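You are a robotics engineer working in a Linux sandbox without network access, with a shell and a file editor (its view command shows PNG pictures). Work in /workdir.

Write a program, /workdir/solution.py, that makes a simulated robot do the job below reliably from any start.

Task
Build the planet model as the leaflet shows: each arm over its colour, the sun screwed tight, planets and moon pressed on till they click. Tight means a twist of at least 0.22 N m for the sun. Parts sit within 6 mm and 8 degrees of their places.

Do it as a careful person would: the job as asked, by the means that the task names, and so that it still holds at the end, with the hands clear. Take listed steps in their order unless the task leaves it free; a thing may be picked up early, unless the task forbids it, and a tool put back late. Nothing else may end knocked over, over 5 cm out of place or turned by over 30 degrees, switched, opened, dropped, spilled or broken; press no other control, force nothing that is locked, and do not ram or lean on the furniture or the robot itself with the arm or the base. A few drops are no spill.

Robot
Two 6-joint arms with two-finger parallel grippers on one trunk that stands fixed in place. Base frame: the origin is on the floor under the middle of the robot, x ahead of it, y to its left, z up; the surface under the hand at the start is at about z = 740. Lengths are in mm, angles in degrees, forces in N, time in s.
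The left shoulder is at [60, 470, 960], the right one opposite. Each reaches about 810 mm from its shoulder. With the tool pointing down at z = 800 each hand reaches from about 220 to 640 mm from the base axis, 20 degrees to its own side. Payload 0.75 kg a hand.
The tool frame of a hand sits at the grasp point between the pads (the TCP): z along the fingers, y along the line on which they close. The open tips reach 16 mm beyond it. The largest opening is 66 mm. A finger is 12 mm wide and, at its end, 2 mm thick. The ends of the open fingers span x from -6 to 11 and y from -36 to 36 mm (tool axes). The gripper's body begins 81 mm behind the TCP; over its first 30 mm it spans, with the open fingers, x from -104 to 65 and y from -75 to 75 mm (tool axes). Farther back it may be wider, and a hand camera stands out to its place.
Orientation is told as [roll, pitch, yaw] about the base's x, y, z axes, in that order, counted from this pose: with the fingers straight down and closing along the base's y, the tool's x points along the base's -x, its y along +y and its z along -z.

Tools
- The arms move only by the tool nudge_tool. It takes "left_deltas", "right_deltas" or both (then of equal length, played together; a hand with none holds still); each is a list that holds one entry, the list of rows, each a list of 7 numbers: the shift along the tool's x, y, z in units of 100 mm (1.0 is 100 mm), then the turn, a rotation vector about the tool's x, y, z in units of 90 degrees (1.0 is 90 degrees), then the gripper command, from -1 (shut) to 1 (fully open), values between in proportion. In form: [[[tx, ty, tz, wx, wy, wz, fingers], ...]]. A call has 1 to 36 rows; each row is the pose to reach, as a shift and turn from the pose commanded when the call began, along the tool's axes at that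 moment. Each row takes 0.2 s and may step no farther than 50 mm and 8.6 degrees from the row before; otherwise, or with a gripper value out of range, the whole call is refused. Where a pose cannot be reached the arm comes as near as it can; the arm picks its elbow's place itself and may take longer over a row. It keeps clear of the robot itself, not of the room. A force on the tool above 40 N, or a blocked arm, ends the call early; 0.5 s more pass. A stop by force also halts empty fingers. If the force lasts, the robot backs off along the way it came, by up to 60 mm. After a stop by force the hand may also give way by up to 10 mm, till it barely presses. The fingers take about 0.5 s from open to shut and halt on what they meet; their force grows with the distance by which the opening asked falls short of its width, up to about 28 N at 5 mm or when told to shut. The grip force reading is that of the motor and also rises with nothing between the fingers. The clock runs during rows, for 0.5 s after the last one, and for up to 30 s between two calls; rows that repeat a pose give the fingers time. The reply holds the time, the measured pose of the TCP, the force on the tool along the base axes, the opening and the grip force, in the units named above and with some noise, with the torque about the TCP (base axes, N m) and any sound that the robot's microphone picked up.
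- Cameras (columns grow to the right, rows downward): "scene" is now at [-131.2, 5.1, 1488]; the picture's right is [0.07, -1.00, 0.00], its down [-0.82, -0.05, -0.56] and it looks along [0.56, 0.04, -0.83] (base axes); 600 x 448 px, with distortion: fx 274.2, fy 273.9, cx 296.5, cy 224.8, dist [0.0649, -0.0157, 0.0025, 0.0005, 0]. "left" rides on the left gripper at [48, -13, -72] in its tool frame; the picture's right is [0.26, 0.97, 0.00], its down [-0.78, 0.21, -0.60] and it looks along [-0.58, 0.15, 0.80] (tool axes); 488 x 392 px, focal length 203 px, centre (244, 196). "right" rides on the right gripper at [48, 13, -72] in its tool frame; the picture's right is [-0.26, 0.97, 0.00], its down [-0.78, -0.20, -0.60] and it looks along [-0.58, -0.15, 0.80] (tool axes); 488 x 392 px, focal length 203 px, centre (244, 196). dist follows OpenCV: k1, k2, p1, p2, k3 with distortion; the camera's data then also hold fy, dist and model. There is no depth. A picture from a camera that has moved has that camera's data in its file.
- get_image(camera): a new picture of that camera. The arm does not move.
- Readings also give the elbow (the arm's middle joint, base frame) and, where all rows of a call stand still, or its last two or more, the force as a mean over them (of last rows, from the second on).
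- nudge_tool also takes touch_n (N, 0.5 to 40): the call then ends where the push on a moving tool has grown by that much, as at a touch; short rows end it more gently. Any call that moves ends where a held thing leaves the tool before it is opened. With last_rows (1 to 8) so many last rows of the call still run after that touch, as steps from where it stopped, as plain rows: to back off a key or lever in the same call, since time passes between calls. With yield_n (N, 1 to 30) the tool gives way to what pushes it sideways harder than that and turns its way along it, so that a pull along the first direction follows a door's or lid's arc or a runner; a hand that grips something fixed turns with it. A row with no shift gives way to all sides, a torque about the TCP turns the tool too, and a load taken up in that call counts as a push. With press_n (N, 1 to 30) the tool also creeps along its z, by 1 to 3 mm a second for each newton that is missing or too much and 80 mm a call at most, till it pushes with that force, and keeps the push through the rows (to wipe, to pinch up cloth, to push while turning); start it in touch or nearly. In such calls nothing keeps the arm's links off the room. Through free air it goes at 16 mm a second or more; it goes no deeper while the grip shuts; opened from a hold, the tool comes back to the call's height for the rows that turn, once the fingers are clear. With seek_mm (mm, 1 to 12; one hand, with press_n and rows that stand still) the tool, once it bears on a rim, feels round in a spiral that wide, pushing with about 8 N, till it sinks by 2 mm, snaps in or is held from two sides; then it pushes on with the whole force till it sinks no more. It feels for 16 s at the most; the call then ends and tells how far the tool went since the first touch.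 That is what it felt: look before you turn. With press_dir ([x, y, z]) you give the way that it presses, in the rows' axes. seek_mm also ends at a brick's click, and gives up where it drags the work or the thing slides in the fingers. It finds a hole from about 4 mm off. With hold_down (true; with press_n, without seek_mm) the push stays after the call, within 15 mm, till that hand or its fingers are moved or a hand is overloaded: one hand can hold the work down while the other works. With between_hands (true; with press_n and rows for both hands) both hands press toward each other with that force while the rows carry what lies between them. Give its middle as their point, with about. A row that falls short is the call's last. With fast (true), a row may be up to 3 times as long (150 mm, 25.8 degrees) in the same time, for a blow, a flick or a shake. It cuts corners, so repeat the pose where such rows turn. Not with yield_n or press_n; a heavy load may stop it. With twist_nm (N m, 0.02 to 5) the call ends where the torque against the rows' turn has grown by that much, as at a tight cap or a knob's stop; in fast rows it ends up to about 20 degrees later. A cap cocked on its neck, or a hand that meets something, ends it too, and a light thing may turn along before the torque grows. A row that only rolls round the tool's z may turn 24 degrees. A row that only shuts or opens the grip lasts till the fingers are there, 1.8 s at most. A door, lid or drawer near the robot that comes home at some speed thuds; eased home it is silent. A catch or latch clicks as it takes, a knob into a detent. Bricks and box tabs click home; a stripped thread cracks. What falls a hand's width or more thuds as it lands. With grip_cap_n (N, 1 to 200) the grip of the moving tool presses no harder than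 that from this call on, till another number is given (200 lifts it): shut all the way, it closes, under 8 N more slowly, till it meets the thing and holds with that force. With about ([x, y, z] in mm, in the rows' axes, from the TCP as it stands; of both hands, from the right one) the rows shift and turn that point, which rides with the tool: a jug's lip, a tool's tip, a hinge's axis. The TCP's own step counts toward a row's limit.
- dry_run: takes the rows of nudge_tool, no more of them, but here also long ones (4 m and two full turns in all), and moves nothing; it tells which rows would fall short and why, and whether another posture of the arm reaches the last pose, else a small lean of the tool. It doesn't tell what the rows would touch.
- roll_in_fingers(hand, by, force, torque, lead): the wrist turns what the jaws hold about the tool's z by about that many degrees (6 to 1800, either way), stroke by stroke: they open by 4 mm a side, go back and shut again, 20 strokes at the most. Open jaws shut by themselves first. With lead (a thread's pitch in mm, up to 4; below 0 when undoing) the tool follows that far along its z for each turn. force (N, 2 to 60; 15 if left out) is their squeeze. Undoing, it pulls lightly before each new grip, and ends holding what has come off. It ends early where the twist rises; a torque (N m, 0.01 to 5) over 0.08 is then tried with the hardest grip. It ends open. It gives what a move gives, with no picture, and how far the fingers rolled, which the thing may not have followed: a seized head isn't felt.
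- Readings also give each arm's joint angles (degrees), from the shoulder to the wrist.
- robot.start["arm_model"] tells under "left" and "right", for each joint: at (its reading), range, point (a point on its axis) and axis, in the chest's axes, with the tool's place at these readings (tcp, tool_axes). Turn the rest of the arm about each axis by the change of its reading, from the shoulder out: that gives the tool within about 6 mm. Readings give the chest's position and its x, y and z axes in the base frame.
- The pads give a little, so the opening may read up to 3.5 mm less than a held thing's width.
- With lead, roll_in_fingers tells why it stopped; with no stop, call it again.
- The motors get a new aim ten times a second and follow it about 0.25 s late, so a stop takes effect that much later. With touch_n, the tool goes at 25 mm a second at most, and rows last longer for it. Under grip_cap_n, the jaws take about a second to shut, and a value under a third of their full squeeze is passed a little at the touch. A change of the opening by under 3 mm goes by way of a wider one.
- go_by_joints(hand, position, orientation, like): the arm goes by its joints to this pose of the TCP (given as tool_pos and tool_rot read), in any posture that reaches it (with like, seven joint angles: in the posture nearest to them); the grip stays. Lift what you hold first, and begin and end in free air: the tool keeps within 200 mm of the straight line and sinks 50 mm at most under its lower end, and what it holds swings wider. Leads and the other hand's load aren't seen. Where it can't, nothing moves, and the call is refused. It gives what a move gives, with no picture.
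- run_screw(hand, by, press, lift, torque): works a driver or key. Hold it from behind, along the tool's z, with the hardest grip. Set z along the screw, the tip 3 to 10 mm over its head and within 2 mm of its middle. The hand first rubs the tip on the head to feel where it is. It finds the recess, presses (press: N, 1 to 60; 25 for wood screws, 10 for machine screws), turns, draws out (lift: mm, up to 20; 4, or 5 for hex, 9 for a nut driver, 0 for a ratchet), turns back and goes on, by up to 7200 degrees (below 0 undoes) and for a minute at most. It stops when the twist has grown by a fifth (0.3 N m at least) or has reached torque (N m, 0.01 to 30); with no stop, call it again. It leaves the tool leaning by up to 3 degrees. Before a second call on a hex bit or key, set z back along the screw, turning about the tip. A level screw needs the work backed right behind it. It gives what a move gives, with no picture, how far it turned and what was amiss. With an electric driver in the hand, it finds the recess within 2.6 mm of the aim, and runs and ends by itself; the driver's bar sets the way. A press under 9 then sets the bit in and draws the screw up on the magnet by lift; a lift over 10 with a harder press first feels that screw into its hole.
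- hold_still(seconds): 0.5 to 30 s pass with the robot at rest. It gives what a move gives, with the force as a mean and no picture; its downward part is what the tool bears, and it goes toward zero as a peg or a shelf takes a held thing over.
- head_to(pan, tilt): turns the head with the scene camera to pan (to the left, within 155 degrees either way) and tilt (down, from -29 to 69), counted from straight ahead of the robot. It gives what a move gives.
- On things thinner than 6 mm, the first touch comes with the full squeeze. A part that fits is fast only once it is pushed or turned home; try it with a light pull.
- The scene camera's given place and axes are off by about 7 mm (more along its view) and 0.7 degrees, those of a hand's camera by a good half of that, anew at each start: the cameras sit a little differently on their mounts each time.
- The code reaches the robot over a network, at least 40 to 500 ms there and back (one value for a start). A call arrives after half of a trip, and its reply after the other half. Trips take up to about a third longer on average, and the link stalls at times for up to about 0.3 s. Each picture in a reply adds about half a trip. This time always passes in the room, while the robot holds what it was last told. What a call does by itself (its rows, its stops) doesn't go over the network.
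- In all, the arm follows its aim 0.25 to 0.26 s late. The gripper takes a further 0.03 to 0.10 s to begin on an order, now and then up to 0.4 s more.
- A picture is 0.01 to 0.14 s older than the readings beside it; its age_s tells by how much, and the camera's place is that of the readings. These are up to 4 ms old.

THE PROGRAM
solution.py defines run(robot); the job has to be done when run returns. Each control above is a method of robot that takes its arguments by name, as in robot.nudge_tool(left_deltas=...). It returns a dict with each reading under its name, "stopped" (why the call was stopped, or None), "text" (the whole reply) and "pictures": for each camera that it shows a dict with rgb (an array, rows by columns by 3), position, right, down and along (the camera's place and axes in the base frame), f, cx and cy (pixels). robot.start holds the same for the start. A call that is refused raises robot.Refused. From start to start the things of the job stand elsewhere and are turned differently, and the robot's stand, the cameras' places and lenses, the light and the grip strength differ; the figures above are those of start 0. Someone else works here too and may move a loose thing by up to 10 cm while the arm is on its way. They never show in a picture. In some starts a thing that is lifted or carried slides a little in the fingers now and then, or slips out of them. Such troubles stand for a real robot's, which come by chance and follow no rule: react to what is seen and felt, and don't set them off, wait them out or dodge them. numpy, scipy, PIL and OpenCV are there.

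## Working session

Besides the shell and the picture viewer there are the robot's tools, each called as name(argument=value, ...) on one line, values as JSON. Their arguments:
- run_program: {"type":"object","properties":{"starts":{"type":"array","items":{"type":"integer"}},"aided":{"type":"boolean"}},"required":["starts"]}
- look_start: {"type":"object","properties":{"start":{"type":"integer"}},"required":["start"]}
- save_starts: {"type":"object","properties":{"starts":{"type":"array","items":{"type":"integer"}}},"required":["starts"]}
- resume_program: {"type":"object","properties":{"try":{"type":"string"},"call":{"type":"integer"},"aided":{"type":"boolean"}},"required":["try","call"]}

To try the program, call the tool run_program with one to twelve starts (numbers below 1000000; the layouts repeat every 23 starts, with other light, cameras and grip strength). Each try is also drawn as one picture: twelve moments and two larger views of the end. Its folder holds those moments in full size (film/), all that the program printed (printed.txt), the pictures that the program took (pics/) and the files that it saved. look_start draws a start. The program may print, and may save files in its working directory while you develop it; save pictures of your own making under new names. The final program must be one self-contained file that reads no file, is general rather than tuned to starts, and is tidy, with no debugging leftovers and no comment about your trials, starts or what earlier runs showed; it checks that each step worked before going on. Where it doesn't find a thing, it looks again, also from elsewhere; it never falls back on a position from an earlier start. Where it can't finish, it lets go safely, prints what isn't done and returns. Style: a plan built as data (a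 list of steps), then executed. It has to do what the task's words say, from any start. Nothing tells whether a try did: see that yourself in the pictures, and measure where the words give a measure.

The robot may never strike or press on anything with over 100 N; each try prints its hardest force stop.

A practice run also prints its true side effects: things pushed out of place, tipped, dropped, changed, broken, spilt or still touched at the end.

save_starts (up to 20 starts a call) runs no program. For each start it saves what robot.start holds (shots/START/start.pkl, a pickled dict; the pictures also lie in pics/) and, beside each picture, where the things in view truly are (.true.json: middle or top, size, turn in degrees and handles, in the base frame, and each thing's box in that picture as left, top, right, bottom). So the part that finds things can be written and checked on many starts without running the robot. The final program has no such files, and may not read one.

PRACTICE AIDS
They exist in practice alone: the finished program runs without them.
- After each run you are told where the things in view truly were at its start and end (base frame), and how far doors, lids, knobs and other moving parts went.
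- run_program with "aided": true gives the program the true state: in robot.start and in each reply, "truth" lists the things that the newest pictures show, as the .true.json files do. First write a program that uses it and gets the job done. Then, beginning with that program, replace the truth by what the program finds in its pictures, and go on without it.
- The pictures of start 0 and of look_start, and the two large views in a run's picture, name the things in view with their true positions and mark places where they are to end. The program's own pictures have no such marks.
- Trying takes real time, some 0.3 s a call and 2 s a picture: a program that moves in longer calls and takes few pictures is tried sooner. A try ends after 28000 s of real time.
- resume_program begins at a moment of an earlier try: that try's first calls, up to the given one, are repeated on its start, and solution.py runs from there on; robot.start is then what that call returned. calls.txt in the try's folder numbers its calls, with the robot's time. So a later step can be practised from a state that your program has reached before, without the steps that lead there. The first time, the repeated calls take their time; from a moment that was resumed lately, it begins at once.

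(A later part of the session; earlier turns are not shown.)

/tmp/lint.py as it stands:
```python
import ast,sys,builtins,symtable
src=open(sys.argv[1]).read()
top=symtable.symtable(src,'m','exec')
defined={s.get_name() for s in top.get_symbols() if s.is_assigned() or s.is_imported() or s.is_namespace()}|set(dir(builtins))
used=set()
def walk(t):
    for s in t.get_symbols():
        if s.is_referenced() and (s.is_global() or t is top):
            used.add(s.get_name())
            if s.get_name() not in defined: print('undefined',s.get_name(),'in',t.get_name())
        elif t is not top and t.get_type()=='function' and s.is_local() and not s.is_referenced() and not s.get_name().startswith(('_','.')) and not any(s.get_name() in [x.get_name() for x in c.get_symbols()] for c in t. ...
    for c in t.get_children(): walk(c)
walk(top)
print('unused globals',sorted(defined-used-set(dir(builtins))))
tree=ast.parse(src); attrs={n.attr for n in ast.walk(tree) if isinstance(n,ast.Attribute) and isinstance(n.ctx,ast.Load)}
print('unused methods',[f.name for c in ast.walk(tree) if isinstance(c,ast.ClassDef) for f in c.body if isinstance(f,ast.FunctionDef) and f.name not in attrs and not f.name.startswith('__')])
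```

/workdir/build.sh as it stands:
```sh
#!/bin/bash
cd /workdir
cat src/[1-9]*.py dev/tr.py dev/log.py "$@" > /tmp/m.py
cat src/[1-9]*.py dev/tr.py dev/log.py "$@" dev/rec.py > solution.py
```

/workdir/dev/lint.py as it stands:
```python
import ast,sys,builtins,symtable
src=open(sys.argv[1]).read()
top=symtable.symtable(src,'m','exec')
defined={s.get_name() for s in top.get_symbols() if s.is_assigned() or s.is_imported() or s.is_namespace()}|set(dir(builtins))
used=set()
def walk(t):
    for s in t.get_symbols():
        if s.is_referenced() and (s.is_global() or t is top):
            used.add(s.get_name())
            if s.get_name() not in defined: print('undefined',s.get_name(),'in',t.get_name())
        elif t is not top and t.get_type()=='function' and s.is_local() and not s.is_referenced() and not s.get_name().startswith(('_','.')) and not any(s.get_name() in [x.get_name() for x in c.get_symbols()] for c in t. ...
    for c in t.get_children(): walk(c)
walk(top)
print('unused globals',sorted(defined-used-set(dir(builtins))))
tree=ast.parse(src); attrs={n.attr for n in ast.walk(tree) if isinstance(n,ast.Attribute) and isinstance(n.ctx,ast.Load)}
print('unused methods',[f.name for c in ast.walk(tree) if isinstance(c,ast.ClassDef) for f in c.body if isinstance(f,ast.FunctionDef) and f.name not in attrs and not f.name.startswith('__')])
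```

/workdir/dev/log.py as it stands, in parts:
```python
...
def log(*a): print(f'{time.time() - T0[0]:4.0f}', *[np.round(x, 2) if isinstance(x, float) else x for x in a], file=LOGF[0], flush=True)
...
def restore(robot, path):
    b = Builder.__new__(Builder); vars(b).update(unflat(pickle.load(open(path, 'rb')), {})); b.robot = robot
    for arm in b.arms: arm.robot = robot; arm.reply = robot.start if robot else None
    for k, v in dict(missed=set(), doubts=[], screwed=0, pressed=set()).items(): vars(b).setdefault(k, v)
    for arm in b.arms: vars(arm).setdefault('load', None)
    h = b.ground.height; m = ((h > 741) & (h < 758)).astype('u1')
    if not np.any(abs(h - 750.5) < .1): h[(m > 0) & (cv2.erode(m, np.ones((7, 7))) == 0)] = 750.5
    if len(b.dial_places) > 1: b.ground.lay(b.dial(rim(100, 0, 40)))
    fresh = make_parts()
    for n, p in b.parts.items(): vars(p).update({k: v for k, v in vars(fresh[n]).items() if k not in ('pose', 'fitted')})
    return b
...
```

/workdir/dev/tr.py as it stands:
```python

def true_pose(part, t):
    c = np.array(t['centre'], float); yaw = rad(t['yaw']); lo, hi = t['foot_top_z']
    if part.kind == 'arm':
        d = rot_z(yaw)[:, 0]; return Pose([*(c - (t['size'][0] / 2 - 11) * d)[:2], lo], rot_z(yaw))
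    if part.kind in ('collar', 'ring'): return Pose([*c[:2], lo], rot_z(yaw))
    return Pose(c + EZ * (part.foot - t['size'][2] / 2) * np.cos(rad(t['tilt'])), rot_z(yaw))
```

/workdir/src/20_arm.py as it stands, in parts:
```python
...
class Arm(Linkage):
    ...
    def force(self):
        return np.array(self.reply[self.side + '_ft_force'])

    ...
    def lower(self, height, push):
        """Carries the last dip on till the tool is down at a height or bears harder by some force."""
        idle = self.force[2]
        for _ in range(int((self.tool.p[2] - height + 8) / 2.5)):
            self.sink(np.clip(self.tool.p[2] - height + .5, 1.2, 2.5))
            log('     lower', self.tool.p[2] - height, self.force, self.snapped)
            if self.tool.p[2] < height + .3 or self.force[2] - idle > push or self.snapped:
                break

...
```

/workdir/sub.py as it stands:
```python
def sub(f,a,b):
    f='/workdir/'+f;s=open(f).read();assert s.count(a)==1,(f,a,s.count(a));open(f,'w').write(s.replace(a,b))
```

```bash
cd /workdir; sed -n 1,290p src/80_build.py
```

```text
# ------------------------------------------------------- handling the parts

STROKE, FREE_RUN = rad(120), rad(1400)      # half a stroke of the wrist; what the sun surely turns freely
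THREAD, TIGHT = 5.5, .33                    # the sun's way down its thread; the torque to end with
TOUCH = 7.                                  # the force that shows a touch, above the joints' friction


class Builder(Workshop):
    """The steps of the job."""

    def __init__(self, robot):
        super().__init__(robot)
        self.site = None
        self.screwed = 0            # the angle by which the sun has been turned on its thread
        self.pressed, self.doubts = set(), []

    def plan(self, part, targets, for_fitting):
        room = self.room(part)
        plans = []
        for tight in (False, True):
            plan = plan_transfer(self.arms, room, part, targets, for_fitting, tight)
            plans.append((plan[0] + 4 * tight, *plan[1:]))
            if plan[0] < 9:
                break
        return cheapest(plans)

    def reach_down(self, arm, goal, tolerance, fix=np.zeros(3)):
        """Dips to a free pose again and again, each time aiming off by what was amiss; returns by how much."""
        for gain in (1, .7, .5, .4, .4, .4, .4):
            miss = arm.dip(goal + fix) + fix
            if arm.force[2] > TOUCH:
                miss[2] = min(miss[2], 0)
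            log('   dip', miss @ leaning(bearing(np.cross(goal.R[:, 1], EZ)), 0))
            fix = fix - gain * miss
            if np.all(abs(miss @ leaning(bearing(np.cross(goal.R[:, 1], EZ)), 0)) < tolerance):
                break
        return fix

    def approach(self, arm, goal, tolerance, clear):
        """Dips to a pose, after a trial that stays clear above it."""
        return self.reach_down(arm, goal, tolerance, self.reach_down(arm, goal + EZ * clear, np.inf))

    def pick(self, part, targets, for_fitting, limit):
        """Looks at a part from close by and takes it; returns the arm and the target for the part.

        Returns nothing if no hold serves one of the targets at a cost under the limit.
        """
        for _ in range(5):
            self.find_missed()
            if not part.pose:
                self.search(part)
            if for_fitting and part.lying and not part.banded:
                return None
            cost, *plan = self.plan(part, targets, for_fitting)
            if cost > limit:
                return None
            (arm, hold, target), before = plan, part.pose
            log('plan', part.name, arm.side, round(cost, 1), deg(arm.inverse(before @ hold.tool)).round(), deg(arm.inverse(target @ hold.tool)).round(), 'lean', round(deg(np.arccos(-hold.tool.R[2, 2]))))
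            views = self.side_view(arm, part, before @ hold.tool)
            pose, merit = examine(part, before, views, self.ground, 1)
            if merit > .3 and norm(pose.p - before.p) < 9 and not self.missed - {part}:
                arm.opening = hold.opening
                self.travel(arm, arm.inverse(before @ hold.tool + EZ * 60), hold=0)
                arm.follow([arm.inverse(before @ hold.tool + EZ * 25)], hold=2, step=15)
                pose, merit = examine(part, pose, views + [self.review(arm.view())], self.ground, 1.5)
            log('  seen', pose.p - before.p, deg([pose.yaw, pose.tilt]), round(merit, 2), truth_gap(self, part, pose))
            if merit < (.28 if norm(pose.p - before.p) < 3 else GOOD_FIT):
                self.missed.add(part)
                continue
            part.pose = pose
            self.missed.discard(part)
            if self.missed or norm(pose.p - before.p) > 8 or norm(turn_vector(pose.R @ before.R.T)) > .25:
                continue
            if self.grasp(arm, part, hold):
                return arm, target
        raise Trouble(f'the {part.name} could not be picked up')

    def grasp(self, arm, part, hold):
        """Comes down on a part, grips and lifts it; tells whether it is in the fingers."""
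        goal = part.pose @ hold.tool
        self.approach(arm, goal, (2, .6, 1.5) if part.kind == 'planet' else 1.5, 11)
        if part.kind == 'ring' and self.room(part).hand_gaps(goal, arm.opening)[0] < 2:
            arm.lower(goal.p[2] - 2.5, 2.5)
        if arm.force[2] > TOUCH and arm.tool.p[2] - goal.p[2] > 3:
            log('  blocked', arm.tool.p - goal.p, arm.force)
            tips = [[PAD_MIDDLE, side * (arm.opening / 2 + 1), TIP + 2, 2] for side in (1, -1)]
            self.pegs = np.vstack([self.pegs, arm.tool.carry(tips)])
            arm.glide(arm.tool + EZ * 50, hold=2)
            return False
        arm.load, arm.held, arm.snapped = part, arm.tool.inverse() @ part.pose, False
        arm.grip(0)
        log('  grip', arm.width, arm.held.p, (arm.tool.inverse() @ part.pose).p, arm.force)
        if not 2 * part.radius - 4.5 < arm.width < hold.width + 2:
            self.let_go(arm)
            return False
        arm.held = arm.tool.inverse() @ part.pose
        arm.held.p[1] = 0
        arm.glide(arm.tool + EZ * 14, 4)
        arm.glide(arm.tool + EZ * 36, hold=2)
        self.check_hold(arm, 4 if part.lying else .6)
        return True

    def check_hold(self, arm, doubt=.6):
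        """Sees where the part sits in the fingers; returns the picture."""
        view, part = arm.view(), arm.load
        if arm.width < 2 * part.radius - 6:
            raise Trouble(f'the {part.name} slipped out of the fingers')
        seen, merit = fit_held(part, arm.held, view, doubt)
        log('  held', seen.p - arm.held.p, deg(turn_vector(seen.R @ arm.held.R.T)), round(merit, 2), truth_held(self, arm, seen))
        keep(view, part, seen, arm.held)
        if merit > .3:
            arm.held = seen
        return view

    def aim(self, arm, targets):
        """The best pose among some (cost, pose) for a part as it now sits in the fingers, if any serves."""
        hold = Hold(arm.held.inverse(), arm.width, arm.width)
        cost, pose = best_target(arm, self.room(arm.load), arm.load, hold, targets)
        return pose if cost < np.inf else None

    def let_go(self, arm, rise=50, relax=True, play=9):
        if relax:
            arm.relax()
        arm.load = None
        arm.grip(arm.width + play)
        arm.glide(arm.tool + EZ * 12, 4)
        arm.glide(arm.tool + EZ * (rise - 12), hold=2)

    # ---- making room

    def free_spots(self, part, arm):
        """Some (cost, pose) on the bare table where a part can be put down and picked up again.

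        One that cannot be stood up in one go is laid on its side, or just turned as it lies.
        """
        room, spots, ways = self.room(part), {}, [(0, np.eye(3))]
        if part.lying:
            ways += [(14, R) for R in part.rests[:2 if part.kind == 'arm' else 1]]
            ways += [(20, part.pose.R)] * bool(part.foot)
        for p, (k, (more, R)) in product(table_grid(270, 520, -520, 521, 25).reshape(-1, 3), enumerate(ways)):
            reach = norm((p - arm.base.p)[:2])
            for yaw in range(0, 360, 30 if part.kind == 'arm' else 360) if 360 < reach < 570 else ():
                pose = Pose(p - EZ * part.bottom(Pose(R=R)), rot_z(rad(yaw) + bearing(p - arm.base.p)) @ R)
                balls = part.placed_balls(pose)
                about = (balls[::2, None, :3] + rim(part.radius + 16, 0, 8)).reshape(-1, 3)
                if room.floor(about).max() == TABLE and about[:, 0].min() > 240:
                    gap = room.ball_gaps(balls)[1]
                    if gap > 22 and not self.keep_out(balls + [0, 0, 0, 12]):
                        cost = more + 60 / gap + abs(reach - 470) / 60 + norm(p - part.pose.p) / 250
                        spots.setdefault((k, yaw, 0 if part.kind == 'arm' else reach // 50), []).append((cost, pose))
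        return [cheapest(alike) for alike in spots.values()]

    def set_aside(self, part, home=None):
        """Puts a part down on a free spot within easy reach, or at least drags it nearer.

        An arm is laid so that it can be taken from there to its home.
        """
        def onward(pose):
            if not home or part.kind != 'arm':
                return 0
            return min(plan_transfer(self.arms, room, replace(part, pose=pose), lambda _: [(0, home)], True, False)[0], 12)

        room = self.room(part)
        spots = {arm: [(cost + onward(pose), pose) for cost, pose in self.free_spots(part, arm)] for arm in self.arms}
        far = min(norm((part.pose.p - arm.base.p)[:2]) for arm in self.arms) > 710
        picked = self.pick(part, spots.get, False, 22 if far else 99)
        if picked:
            self.put_down(*picked)
        elif far:
            self.draw_near(part)

    def draw_near(self, part):
        """Bears on a part with the fingertips and drags it toward the shoulder; a ball rolls under them."""
        room, options = self.room(part), []
        opening, stroke = (part.radius, 1.6 * part.radius) if part.foot else (0, 45)
        for arm, lean, angle in product(self.arms, rad(np.arange(40, 62, 2)), rad([35, 25, 15])):
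            inward = unit((arm.base.p - part.pose.p) * [1, 1, 0])
            point = (.87 * part.radius * (EZ * np.cos(angle) - inward * np.sin(angle)) if part.foot else
                     EZ * part.hole[0, 2] + inward * (part.radius - 6 * angle / rad(35)))
            tool = hold_at(point, bearing(-inward), lean, 0, 0, 0, 0, FINGERTIP[:, 0].max()).tool
            options.append((effort(arm, room, tool + part.pose.p, opening) ** .5 - 20 * angle, arm, tool, inward))
        cost, arm, tool, inward = cheapest(options)
        if cost == np.inf:
            raise Trouble(f'the {part.name} is out of reach')
        log('drag', part.name, arm.side, cost, deg(arm.inverse(tool + part.pose.p)).round())
        views = self.side_view(arm, part, tool + part.pose.p)
        arm.opening = opening
        self.travel(arm, arm.inverse(tool + part.pose.p + EZ * 45))
        pose, merit = examine(part, part.pose, views + [arm.view()], self.ground, 1.5)
        log('  seen', pose.p - part.pose.p, merit, truth_gap(self, part, pose))
        if merit > .3 and norm(pose.p - part.pose.p) < 6:
            touch = tool + pose.p
            self.reach_down(arm, touch + EZ * 5, (2, 2, 2))
            arm.lower(touch.p[2] - 4, 3)
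            log('  touch', arm.tool.p - touch.p, arm.force)
            arm.glide(arm.tool + inward * stroke, 4, force=3 * inward - 4 * EZ, hold=1)
            log('  dragged', arm.tool.p - touch.p, arm.force, truth_gap(self, part, pose))
            arm.glide(arm.tool + EZ * 50, hold=2)
        self.search(part)

    def put_down(self, arm, target=None):
        """Sets the held part down at a target, or wherever it can if the hand does not reach that."""
        for _ in range(3):
            if not target or arm.reach(target @ arm.held.inverse()) is None:
                target = self.aim(arm, self.free_spots(arm.load, arm))
                if not target:
                    raise Trouble(f'there is no place to put the {arm.load.name} down')
            self.travel(arm, arm.inverse(target @ arm.held.inverse() + EZ * 50))
            self.check_hold(arm)
            goal = target @ arm.held.inverse()
            if arm.reach(goal) is not None:
                break
        arm.glide(goal + EZ * 25)
        self.approach(arm, goal + EZ * 4, (4, 4, 1.5), 8)
        arm.lower(goal.p[2] - 2.5, 2)
        log('  down', arm.tool.p - goal.p, deg(turn_vector(arm.tool.R @ goal.R.T)), arm.force)
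        arm.load.pose = Pose([*arm.tool(arm.held.p)[:2], target.p[2]], target.R)
        self.let_go(arm, relax=False, play=20)

    def in_the_way(self, balls, start, end):
        """Whether balls lie in the dial's way from start to end, or where the model will stand."""
        path = np.linspace(start[:2], end[:2], 20)
        model = [(*end[:2], 120)] + [(*end[:2] + r * rot_z(self.dial.yaw + k * np.pi / 3)[:2, 0], 35)
                                     for k, name in enumerate(ARROWS)
                                     for r in np.linspace(60, self.parts[name + ' arm'].pins[-1][0], 4)]
        discs = np.vstack([np.c_[path, np.full(20, 112)], model])
        return (cdist(balls[:, :2], discs[:, :2]) - balls[:, 3:] - discs[:, 2]).min() < 0

    def keep_out(self, balls):
        return self.in_the_way(balls, self.dial.p, self.site)

    def choose_site(self):
        """The place in reach of both hands from above to which the dial slides with least ado."""
        floor, options = self.ground.under(self.clutter), []
        nearest = DECK[0][:, 0].max() + 22 - min(
            np.cos(self.dial.yaw + k * np.pi / 3) * self.parts[name + ' arm'].pins[-1][0]
            for k, name in enumerate(ARROWS))
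        for site in table_grid(325, 380, -60, 61, 10, self.dial.p[2]).reshape(-1, 3):
            left, right = (norm((site - arm.base.p)[:2]) for arm in self.arms)
            swept = np.linspace(self.dial.p, site, 20)[2:, None] + rim(108, 0, 40)
            blocking = sum(self.in_the_way(part.placed_balls(), self.dial.p, site)
                           for part in self.parts.values() if part.pose)
            options.append((blocking + 20 * (floor(swept) > TABLE).mean() + max(nearest - site[0], 0) / 2
                            + max(left - 560, 0) / 20
                            + max(right - 550, 0) / 10 + norm(site - self.dial.p) / 500, site))
        self.site = cheapest(options)[1]
        log('site', self.site, cheapest(options)[0])

    def clear_the_way(self):
        self.choose_site()
        for _ in range(10):
            self.find_missed()
            blocking = [p for p in self.parts.values() if p.pose and self.keep_out(p.placed_balls())]
            if not blocking:
                return
            self.set_aside(min(blocking, key=lambda part: part.pose.p[0]))
        raise Trouble("parts still lie in the dial's way")

    def check_dial(self, view):
        """Brings the dial's pose up to date from a view of it; tells whether that was clear."""
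        dial, count = fit_dial(view, self.dial, True)
        if count < 30:
            dial, _ = spot_dial(view, self.dial.p, 130, self.dial.yaw + rad(np.arange(-40, 41, 5)))
            dial, count = fit_dial(view, dial, True)
        log('  dial', count, dial.p - self.dial.p, deg(wrap(dial.yaw - self.dial.yaw)).round(2))
        if count >= 30:
            change = dial @ self.dial.inverse()
            for part in self.parts.values():
                if part.fitted:
                    part.pose = change @ part.pose
            self.dial = dial
        return count >= 30

    def slide_dial(self):
        """Draws the dial by its post to the site."""
        for _ in range(5):
            way = self.site - self.dial.p
            if norm(way) < 12:
                break
            room, options = self.room(self.dial), []
            for arm, flat, lean, height in product(self.arms, rad(np.arange(30, 360, 60)), rad(np.arange(0, 66, 7.5)), (35, 55)):
                hold = hold_at(EZ * height, flat, lean, 12, 10, 26, 0).tool
                costs = [effort(arm, room, self.dial @ hold + way * s, 36, (0, 40, 80)) for s in np.linspace(0, 1, 11)]
                count = int(np.cumprod(np.array(costs) < 12).sum())
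                if count > 1:
                    options.append((np.mean(costs[:count]) + lean - 3 * count, arm, hold, (count - 1) / 10))
            if not options:
                raise Trouble('the dial is out of reach')
```

```bash
cd /workdir; sed -n 291,600p src/80_build.py; cat sim.py
```

```text
            _, arm, hold, share = cheapest(options)
            log('slide', arm.side, share, deg(arm.inverse(self.dial @ hold)).round(), deg(arm.inverse(self.dial @ hold + way * share)).round())
            before = self.dial.p
            self.check_dial(self.look(arm, arm.inverse(self.dial @ hold + EZ * 85)))
            if norm(self.dial.p - before) > 10:
                continue
            arm.opening = 36
            arm.glide(self.dial @ hold + EZ * 15)
            self.reach_down(arm, self.dial @ hold, (3, 1.5, 5))
            arm.grip(0)
            start = arm.tool
            if 6 < arm.width < 13:
                arm.glide(start + way * share, 9, force=9 * unit(way))
            self.dial = self.dial + (arm.tool.p - start.p) * [1, 1, 0]
            log('  slid', arm.width, arm.tool.p - start.p - way * share, arm.force)
            arm.relax()
            arm.grip(36)
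            arm.glide(arm.tool + EZ * 85, hold=2)
            self.check_dial(arm.view())
        self.dial_places.append(self.dial)
        for arm in sorted(self.arms, key=lambda arm: arm is not self.working):
            self.sight_dial(arm, 7, (135, 180))
        self.recalibrate()
        if norm(self.site - self.dial.p) > 25:
            raise Trouble('the dial is not at its site')
        self.ground.lay(self.dial(rim(100, 0, 40)))

    # ---- fitting

    def fetch(self, part, target):
        """Picks a part up so that it can be fitted at target, if need be by way of a free spot."""
        for limit in [3.5] * (part.kind == 'planet') + [14] * 6:
            picked = self.pick(part, lambda arm: [(0, target)], True, limit)
            if picked:
                return picked[0], self.aim(picked[0], [(0, target)]) or picked[1]
            self.set_aside(part, target)
        raise Trouble(f'no hold serves to fit the {part.name}')

    def hover(self, arm, place, height):
        """Brings the held part over a place on the dial; returns a picture from there."""
        def goal():
            if arm.reach(self.dial @ place @ arm.held.inverse()) is None:
                raise Trouble(f'the {arm.load.name} has slid too far in the fingers')
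            return self.dial @ place @ arm.held.inverse()

        self.travel(arm, arm.inverse(goal() + EZ * height))
        view = self.check_hold(arm)
        goal()
        self.check_dial(view)
        return view

    def feel_in(self, arm, place, entry, probe, catch=np.inf):
        """Pecks until the held part slips on; place is its pose when it is home.

        A part that misses stops entry above its place.  A peck goes probe deeper than that,
        and the part is on when it snaps, or sinks by more than catch.
        """
        grid = table_grid(-5, 5.1, -5, 5.1, .25, 0)
        belief, arm.snapped = np.exp(-(norm(grid, axis=2) / 1.4) ** 2 / 2), False
        fix = self.reach_down(arm, place @ arm.held.inverse() + EZ * (entry + 10), np.inf)
        for _ in range(7):
            aim = grid.reshape(-1, 3)[cv2.GaussianBlur(belief, (0, 0), 3.5).argmax()]
            top = place @ arm.held.inverse() + aim + EZ * entry
            fix = self.reach_down(arm, top + EZ * 4, (.7, .7, 1.5), fix)
            arm.lower(top.p[2] - probe, 3.5)
            for least in (-3, 1, probe / 2):
                if not arm.snapped and least < top.p[2] - arm.tool.p[2] < probe - 1:
                    arm.sink(0, 3)
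                    log('     push', arm.tool.p - top.p, arm.force, arm.snapped)
            log('   peck', aim[:2], arm.tool.p - top.p, arm.force, arm.snapped, truth_held(self, arm, arm.held))
            if arm.load.kind == 'sun':
                self.check_hold(arm)
            if arm.snapped or place.p[2] + entry - (arm.tool @ arm.held).p[2] > catch:
                return
            belief *= 1 - .85 * np.exp(-(norm(grid - aim, axis=2) / 1.2) ** 4)
            arm.glide(top + EZ * 14, 6, hold=2)
            self.check_hold(arm)
        raise Trouble(f'the {arm.load.name} does not go on')

    def inspect(self, arm, part):
        """Makes sure by sight that a part sits in its place; if not, it counts as lost."""
        spread = {'arm': [.5, .5, 4, .3, .3, 2], 'collar': [.5, .5, 4, 0, 0, 0],
                  'ring': [1, 1, 3, 6, 6, 0]}.get(part.kind, [2, 2, 1, 0, 0, 0])
        for swing in (None, -40, 0, 40):
            if swing is None:
                views = [arm.view()]
            else:
                options = self.vantages(arm, part.pose.p, (90, 140, 200), (20, 35, 5, 50), (swing,))
                views = [self.look(arm, q) for q in options[:1]]
            pose, merit = refit(part, part.pose, views, spread)
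            log('  after', pose.p - part.pose.p, deg(turn_vector(pose.R @ part.pose.R.T)), round(merit, 2), truth_gap(self, part))
            if merit > .35 and norm(pose.p - part.pose.p) < 5:
                return pose
        part.fitted = False
        self.missed.add(part)
        raise Trouble(f'the {part.name} is not in its place')

    def thread_on(self, name, level, colour=None):
        """Slides an arm or the collar down the post, to its level in the stack."""
        part, turned = self.parts[name], ARROWS.index(colour) * np.pi / 3 if colour else 0
        if part.fitted:
            self.inspect(self.working, part)
            return
        arm, target = self.fetch(part, self.dial @ Pose(EZ * (FLANGE_TOP + HUB_HEIGHT * level), rot_z(turned)))
        place = self.dial.inverse() @ target
        entry = POST_TOP - place.p[2]
        self.hover(arm, place, entry + 40)
        self.feel_in(arm, self.dial @ place, entry, 10, 6)
        seat = self.dial @ place @ arm.held.inverse()
        seat = seat + (arm.tool.p - seat.p) * [1, 1, 0]
        for push in (4, 9, 15):
            arm.glide(seat - EZ, 5, force=-EZ * push, hold=1)
            log('  seat', arm.tool.p - seat.p, arm.force, arm.width)
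            if arm.tool.p[2] - seat.p[2] < 5:
                part.pose, part.fitted = self.dial @ place, True
                self.let_go(arm, entry + 45)
                self.inspect(arm, part)
                return
            arm.glide(arm.tool + EZ * 5, 3)
        raise Trouble(f'the {name} jams on the post')

    def upright(self, arm):
        """The tool's rotation over the post at the start of a stroke."""
        return leaning(bearing(self.dial.p - arm.base.p), 0) @ rot_z(-STROKE)

    def start_thread(self, part):
        """Sets the sun on the post's thread and keeps hold of it."""
        arm, _ = self.fetch(part, self.dial + EZ * (SUN_SEAT + part.foot))
        place = self.dial.inverse() @ Pose(self.dial.p + EZ * (SUN_SEAT + part.foot),
                                           rot_z((Pose(R=self.upright(arm)) @ arm.held).yaw))
        self.hover(arm, place, 45)
        self.feel_in(arm, self.dial @ place, STUD_TOP - SUN_SEAT, 6, 2.2)
        part.pose, part.fitted, self.screwed = self.dial @ place, True, 0

    def stroke(self, arm, idles):
        """Turns the gripped sun by one stroke of the wrist; returns the torque beyond the idle one.

        Near the end of the thread it goes in steps, which grow shorter as it binds.
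        """
        arm.send([arm.bearing_down(8)])
        start = angle = arm.q[5]
        torque = 0
        while angle < STROKE - rad(2) and torque < TIGHT:
            free = self.screwed < FREE_RUN or not idles
            angle = min(angle + rad(5 if torque > .1 else 360 if free else 18), STROKE)
            arm.roll_to(angle)
            if free:
                idles.append(arm.twist)
            torque = arm.twist - np.median(idles)
            log('     twist', round(deg(angle)), torque)
        self.screwed += angle - start
        return torque

    def screw_on(self, name):
        """Sets the sun on the post's thread and turns it, stroke by stroke, until it is tight."""
        part, idles, fix = self.parts[name], [], np.zeros(3)
        if not part.fitted:
            self.start_thread(part)
        arm = self.working
        for _ in range(16):
            goal = Pose(part.pose.p + EZ * (TIP - 9 + max(THREAD - self.screwed / (2 * np.pi), 0)), self.upright(arm))
            if not arm.load:
                arm.opening = 62
                if norm(arm.tool.p - goal.p) > 20:
                    self.travel(arm, arm.inverse(goal + EZ * 50))
                arm.follow([arm.inverse(goal + EZ * 15)])
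                fix = self.reach_down(arm, goal, (1.5, 1.5, 3), fix)
                arm.grip(0)
                arm.load, arm.held = part, arm.tool.inverse() @ part.pose
            if abs(arm.width - 2 * part.radius) > 5:
                break
            torque = self.stroke(arm, idles)
            log('  stroke', round(deg(self.screwed)), arm.twist, arm.tool.p - part.pose.p, arm.width, truth_gap(self, part))
            if torque >= TIGHT:
                self.let_go(arm, 70)
                self.inspect(arm, part)
                return
            arm.relax()
            arm.load = None
            arm.grip(62)
        self.let_go(arm, 70)
        self.inspect(arm, part)
        raise Trouble('the sun does not get tight')

    def set_on_pin(self, part, carrier, x, height):
        """Presses a planet onto its pin till it snaps, and lets go; tells whether it has stayed snapped on."""
        arm, target = self.fetch(part, carrier.pose @ Pose([x, 0, height - STUD + part.foot]))
        place = self.dial.inverse() @ target
        views = [self.hover(arm, place, 60), self.hover(arm, place, 32)]
        top, clear = find_pin(views, carrier.pose([x, 0, height - .4]), 3 + x / 30)
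        log('  pin', (top - carrier.pose([x, 0, height - .4])) @ carrier.pose.R, clear, truth_pin(self, carrier, x, top))
        place = self.dial @ place
        if clear > .2:
            place = Pose(top + EZ * (part.foot - STUD), place.R)
        self.feel_in(arm, place, STUD, STUD + 3)
        part.pose, part.fitted = place, True
        self.let_go(arm, relax=False)
        part.pose = self.inspect(arm, part)
        return arm.snapped

    def press_home(self, part, push):
        """Presses with the shut fingertips on a planet that stands on its pin; tells whether it snaps."""
        room, options = self.room(part), []
        for arm, lean, spin in product(self.arms, rad(np.arange(0, 46, 7.5)), SPINS):
            tool = spin @ hold_at(EZ * part.radius, 0, lean, 0, 0, 0, 0, PAD_MIDDLE + 4 * bool(lean)).tool
            options.append((effort(arm, room, tool + part.pose.p, 0) + 4 * lean + (arm is not self.working), arm, tool))
        _, arm, tool = cheapest(options)
        arm.opening, arm.snapped = 0, False
        self.travel(arm, arm.inverse(tool + part.pose.p + EZ * 45))
        touch = tool + self.inspect(arm, part).p
        arm.glide(touch + EZ * 22)
        self.approach(arm, touch + EZ * 7, (.8, .8, 2), 5)
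        arm.lower(touch.p[2] - 4, 3)
        for _ in range(push // 3):
            if not arm.snapped:
                arm.sink(0, 3)
                log('   press', arm.tool.p - touch.p, arm.force, arm.snapped, truth_gap(self, part))
        arm.glide(arm.tool + EZ * 12, 4)
        arm.glide(arm.tool + EZ * 36, hold=2)
        part.pose = self.inspect(arm, part)
        return arm.snapped

    def press_on(self, name, colour, pin=0):
        part, carrier = self.parts[name], self.parts[colour + ' arm']
        if part.fitted and part in self.pressed:
            self.inspect(self.working, part)
            return
        snapped = not part.fitted and self.set_on_pin(part, carrier, *carrier.pins[pin])
        if not (snapped or any(self.press_home(part, push) for push in (9, 12, 18))):
            self.doubts.append(f'the {name} came loose again and did not click a second time')
        self.pressed.add(part)

    def lay_on(self, name, planet):
        """Lowers the ring over its planet, onto the ledge."""
        part, planet = self.parts[name], self.parts[planet]
        if part.fitted:
            self.inspect(self.working, part)
            return
        arm, target = self.fetch(part, Pose(planet.pose.p))
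        place = self.dial.inverse() @ target
        views = [self.hover(arm, place, 70), self.hover(arm, place, 40)]
        pose, merit = refit(planet, planet.pose, views, [3, 3, .5, 0, 0, 0])
        log('  planet', pose.p - planet.pose.p, merit, truth_gap(self, planet, pose))
        if merit > .3:
            planet.pose = pose
        place = Pose(planet.pose.p, (self.dial @ place).R)
        seat = place @ arm.held.inverse()
        self.approach(arm, seat + EZ * 14, (.7, .7, 2), 8)
        arm.lower(seat.p[2] + .5, 2.5)
        log('  ring', arm.tool.p - seat.p, arm.force, truth_held(self, arm, arm.held))
        part.pose, part.fitted = place, True
        self.let_go(arm, 70, relax=False)
        self.inspect(arm, part)

    # ---- when something goes wrong

    def recover(self):
        """Puts down what the working hand still holds and takes the hand clear."""
        arm = self.working
        if arm is None:
            return
        part = arm.load
        if part and not part.fitted and arm.width < 2 * part.radius - 6:
            part.pose, arm.load = Pose([*arm.tool.p[:2], TABLE + part.foot]), None
            self.missed.add(part)
        balls = arm.load.placed_balls(arm.held) if arm.load else None
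        hemmed = self.room(arm.load).clearance(arm, arm.q, arm.width, balls) < 20
        if arm.load and not part.fitted:
            if hemmed:
                arm.glide(arm.tool + EZ * 100, 8, hold=2)
            self.check_hold(arm)
            self.put_down(arm)
        elif hemmed:
            self.let_go(arm)
# runs the plan on an ideal stand-in with perfect sight, to test the planning
import sys,time,pickle,json,glob,io,contextlib;sys.path[:0]=['/tmp','dev'];import m;from m import *;from fake import Fake
m.Arm.lead=lambda s,q:np.zeros((2,6))
m.examine=lambda part,guess,*a:(guess,.9);m.refit=lambda part,pose,*a:(pose,.9);m.fit_held=lambda part,held,*a:(held,.9)
m.find_pin=lambda v,top,r:(top,.5);m.Builder.check_dial=lambda s,v:True;m.Workshop.review=lambda s,v:v
m.Workshop.sight_dial=lambda *a:None;m.Workshop.recalibrate=lambda s:None
class Ideal(Fake):
    n=0
    def rep(s):
        r=Fake.rep(s)
        for a in s.b.arms:
            p=a.load;w=max(a.opening,(2*max(p.radius,*(x[:,0].max() for x in p.solids[1:])) if p and p.kind=='planet' else 2*p.radius if p else 50.6 if s.b.parts['sun'].fitted and norm(a.tool.p-s.b.parts['sun'].pose.p)<16 else 10 if norm((a.tool.p-s.b.dial.p)[:2])<20 else 0))
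            r[a.side+'_gripper_width']=w;r[a.side+'_torque']=[0,0,.5*(s.b.screwed>rad(1700))]
            if p and p.kind=='planet' and s.rng.random()<.15: r['heard']='snap'
            if not p and a.opening==0 and a is s.b.working and s.rng.random()<.2: r['heard']='snap'
        return r
m.Arm.give=lambda s,q,f:0
def setup(run,seed=0,lie=0.):
    d=glob.glob(f'runs/*start{run}')[-1] if isinstance(run,int) else 'runs/'+run;ck=min(glob.glob(d+'/ck_*.pkl'),key=lambda f:int(f.split('_')[-1][:-4]))
    R=Ideal(m,0);b=restore(R,ck);R.b=b;rng=R.rng=np.random.default_rng(seed+100*int(d.split('start')[1]));b.arms=[Arm(R,s) for s in SHOULDER];b.working=None
    for n,p in b.parts.items():
        if p.kind=='planet' and p.pose and (p.lying and seed or rng.random()<lie and b.ground(p.pose.p)==740):
            tilt,h=p.rests[0];p.pose=Pose([*p.pose.p[:2],b.ground(p.pose.p)+h],rot_z(rng.uniform(0,7))@rot_y(tilt))
    for a in b.arms: a.follow([PARKED[a.side]]);a.view()
    return R,b
if __name__=='__main__':
    for layout in eval(sys.argv[1]):
      for seed in eval(sys.argv[2]):
        R,b=setup(layout,seed,float(sys.argv[3]));out=io.StringIO();t=time.time();m.LOGF[0]=None;m.checkpoint=lambda *a:None
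        lying={n:(p.pose.p.round().tolist(),round(deg(p.pose.yaw))) for n,p in b.parts.items() if p.pose and p.lying}
        with contextlib.redirect_stdout(out): m.run(R,b,1)
        L=out.getvalue().split('\n');open(f'v/sim_{layout}_{seed}.txt','w').write(out.getvalue())
        print(layout,seed,f'{time.time()-t:.0f}s robot {R.t:.0f}s picks',sum(' plan ' in l for l in L),'maxcost',max(float(re.search(r'(left|right) (\S+)',l)[2]) for l in L if ' plan ' in l),lying,sorted({l[:70] for l in L if l.startswith('While')}),L[-2][:60],flush=True)
```

```bash
cd /workdir; ./build.sh dev/t_drop.py; python3 dev/lint.py solution.py | grep -v "unused local"; python3 -c "import ast;ast.parse(open('solution.py').read())"; sed -i 's/tilt,h=p.rests\[0\];p.pose=Pose(\[\*p.pose.p\[:2\],b.ground(p.pose.p)+h\],rot_z(rng.uniform(0,7))@rot_y(tilt))/Q=p.rests[0];h=-p.bottom(Pose(R=Q));p.pose=Pose([*p.pose.p[:2],b.ground(p.pose.p)+h],rot_z(rng.uniform(0,7))@Q)/' sim.py; (timeout 500 python3 sim.py "[93,95]" "range(1)" 0.0 2>&1 | tail -5); cp -r src /tmp/src_034; df -h /workdir | tail -1
```

```text
unused globals ['_', 'field', 'heard', 'restore', 'truth_now']
unused methods []
Traceback (most recent call last):
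  File "/workdir/sim.py", line 31, in <module>
    with contextlib.redirect_stdout(out): m.run(R,b,1)
                                          ~~~~~^^^^^^^
TypeError: run() takes 1 positional argument but 3 were given
/dev/vda        252G  4.1G   78G   5% /
```

```bash
cd /workdir; ./build.sh; (timeout 500 python3 sim.py "[93,95]" "range(1)" 0.0 2>&1 | tail -5); ./build.sh dev/t_drop.py
```

```text
                                                            ~~~~^^^^^^^
  File "/tmp/m.py", line 77, in __call__
    return np.asarray(points, float) @ self.R.T + self.p
                                       ^^^^^^^^
AttributeError: 'tuple' object has no attribute 'T'
```

```bash
cd /workdir; ./build.sh; (timeout 500 python3 sim.py "[93]" "range(1)" 0.0 2>&1 | tail -25); ./build.sh dev/t_drop.py
```

```text
93 0 8s robot 272s picks 5 maxcost 2.7 {} ['While trying to put on the green arm: the green arm is out of reach.'] Not done: put on the green arm; put on the grey arm; put on 
```

```bash
cd /workdir; ./build.sh; (timeout 500 python3 sim.py "[95]" "range(1)" 0.0 2>&1 | tail -25); tail -20 v/sim_93_0.txt; ./build.sh dev/t_drop.py
```

```text
    ~~~~~~^^^^^^^^^^^^^^^^^^^^^
  File "/tmp/m.py", line 2052, in press_on
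    snapped = not part.fitted and self.set_on_pin(part, carrier, *carrier.pins[pin])
                                  ~~~~~~~~~~~~~~~^^^^^^^^^^^^^^^^^^^^^^^^^^^^^^^^^^^
  File "/tmp/m.py", line 2011, in set_on_pin
    arm, target = self.fetch(part, carrier.pose @ Pose([x, 0, height - STUD + part.foot]))
                  ~~~~~~~~~~^^^^^^^^^^^^^^^^^^^^^^^^^^^^^^^^^^^^^^^^^^^^^^^^^^^^^^^^^^^^^^
  File "/tmp/m.py", line 1860, in fetch
    self.set_aside(part, target)
    ~~~~~~~~~~~~~~^^^^^^^^^^^^^^
  File "/tmp/m.py", line 1700, in set_aside
    spots = {arm: [(cost + onward(pose), pose) for cost, pose in self.free_spots(part, arm)] for arm in self.arms}
                                                                 ~~~~~~~~~~~~~~~^^^^^^^^^^^
  File "/tmp/m.py", line 1679, in free_spots
    pose = Pose(p - EZ * part.bottom(Pose(R=R)), rot_z(rad(yaw) + bearing(p - arm.base.p)) @ R)
                         ~~~~~~~~~~~^^^^^^^^^^^
  File "/tmp/m.py", line 617, in bottom
    return min(pose.p[2] - solid if np.isscalar(solid) else pose(solid)[:, 2].min() for solid in self.solids)
  File "/tmp/m.py", line 617, in <genexpr>
    return min(pose.p[2] - solid if np.isscalar(solid) else pose(solid)[:, 2].min() for solid in self.solids)
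                                                            ~~~~^^^^^^^
  File "/tmp/m.py", line 77, in __call__
    return np.asarray(points, float) @ self.R.T + self.p
                                       ^^^^^^^^
AttributeError: 'tuple' object has no attribute 'T'
   2      lower -0.45 [0.1 0.  0. ] False
   2    peck [0. 0.] [ -0.2  -0.5 -10.5] [0.1 0.  0. ] False 
   2   seat [-0. -0. -1.] [0.1 0.  0. ] 21.6
   2   after [0. 0. 0.] [0. 0. 0.] 0.9 
   3 drag green arm left -10.79 [-14.  68.  45.   0.  20.   0.]
   3   seen [0. 0. 0.] 0.9 
   3    dip [-0. -0. -0.]
   3      lower 6.5 [-0.3 -1.   0.8] True
   3   touch [-0.   0.   2.5] [-0.3 -1.   0.8]
   3   dragged [-43.8  10.6   2.5] [-0.3 -1.   0.8] 
   4 found green arm [985.4 515.  743. ] [88.  0.] 0.9 
While trying to put on the green arm: the green arm is out of reach.
   5 TROUBLE the green arm is out of reach call 36
While trying to put on the green arm: the green arm is out of reach.
   6 TROUBLE the green arm is out of reach call 36
While trying to put on the green arm: the green arm is out of reach.
   7 TROUBLE the green arm is out of reach call 36
While trying to put on the green arm: the green arm is out of reach.
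   8 TROUBLE the green arm is out of reach call 36
Not done: put on the green arm; put on the grey arm; put on the brass collar; screw the sun tight; press on the green planet; press on the grey planet; press on the white moon; press on the blue planet; press on the yellow planet; press on the orange planet; press on the red planet; lay the ring on the yellow planet; see that the green planet is still on; see that the grey planet is still on; see that the white moon is still on; see that the blue planet is still on; see that the orange planet is still on; see that the red planet is still on; see that the ring is still on.
```

```bash
cd /workdir; python3 - <<'E'
from sub import sub
sub('src/20_arm.py','''        idle = self.force[2]
''','''        idle, snapped = self.force[2], self.snapped
''')
sub('src/20_arm.py','or self.force[2] - idle > push or self.snapped:','or self.force[2] - idle > push or self.snapped > snapped:')
sub('dev/log.py',"    for n, p in b.parts.items(): vars(p).update(","    for n, p in b.parts.items(): vars(p).pop('rests', 0); vars(p).update(")
E
./build.sh; (timeout 500 python3 sim.py "[92,96]" "range(1,2)" 0.4 2>&1 | tail -25); ./build.sh dev/t_drop.py; rm -rf /tmp/src_034; cp -r src /tmp/src_034
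```

```text
92 1 9s robot 1045s picks 20 maxcost 5.2 {'yellow planet': ([377.0, -198.0, 758.0], 40)} [] The planet model is built.
96 1 13s robot 1065s picks 21 maxcost 17.9 {'orange planet': ([343.0, -289.0, 760.0], 21), 'red planet': ([336.0, 90.0, 748.0], 62), 'green planet': ([509.0, -97.0, 750.0], 88), 'white moon': ([479.0, -426.0, 746.0], -14)} [] The planet model is built.
```

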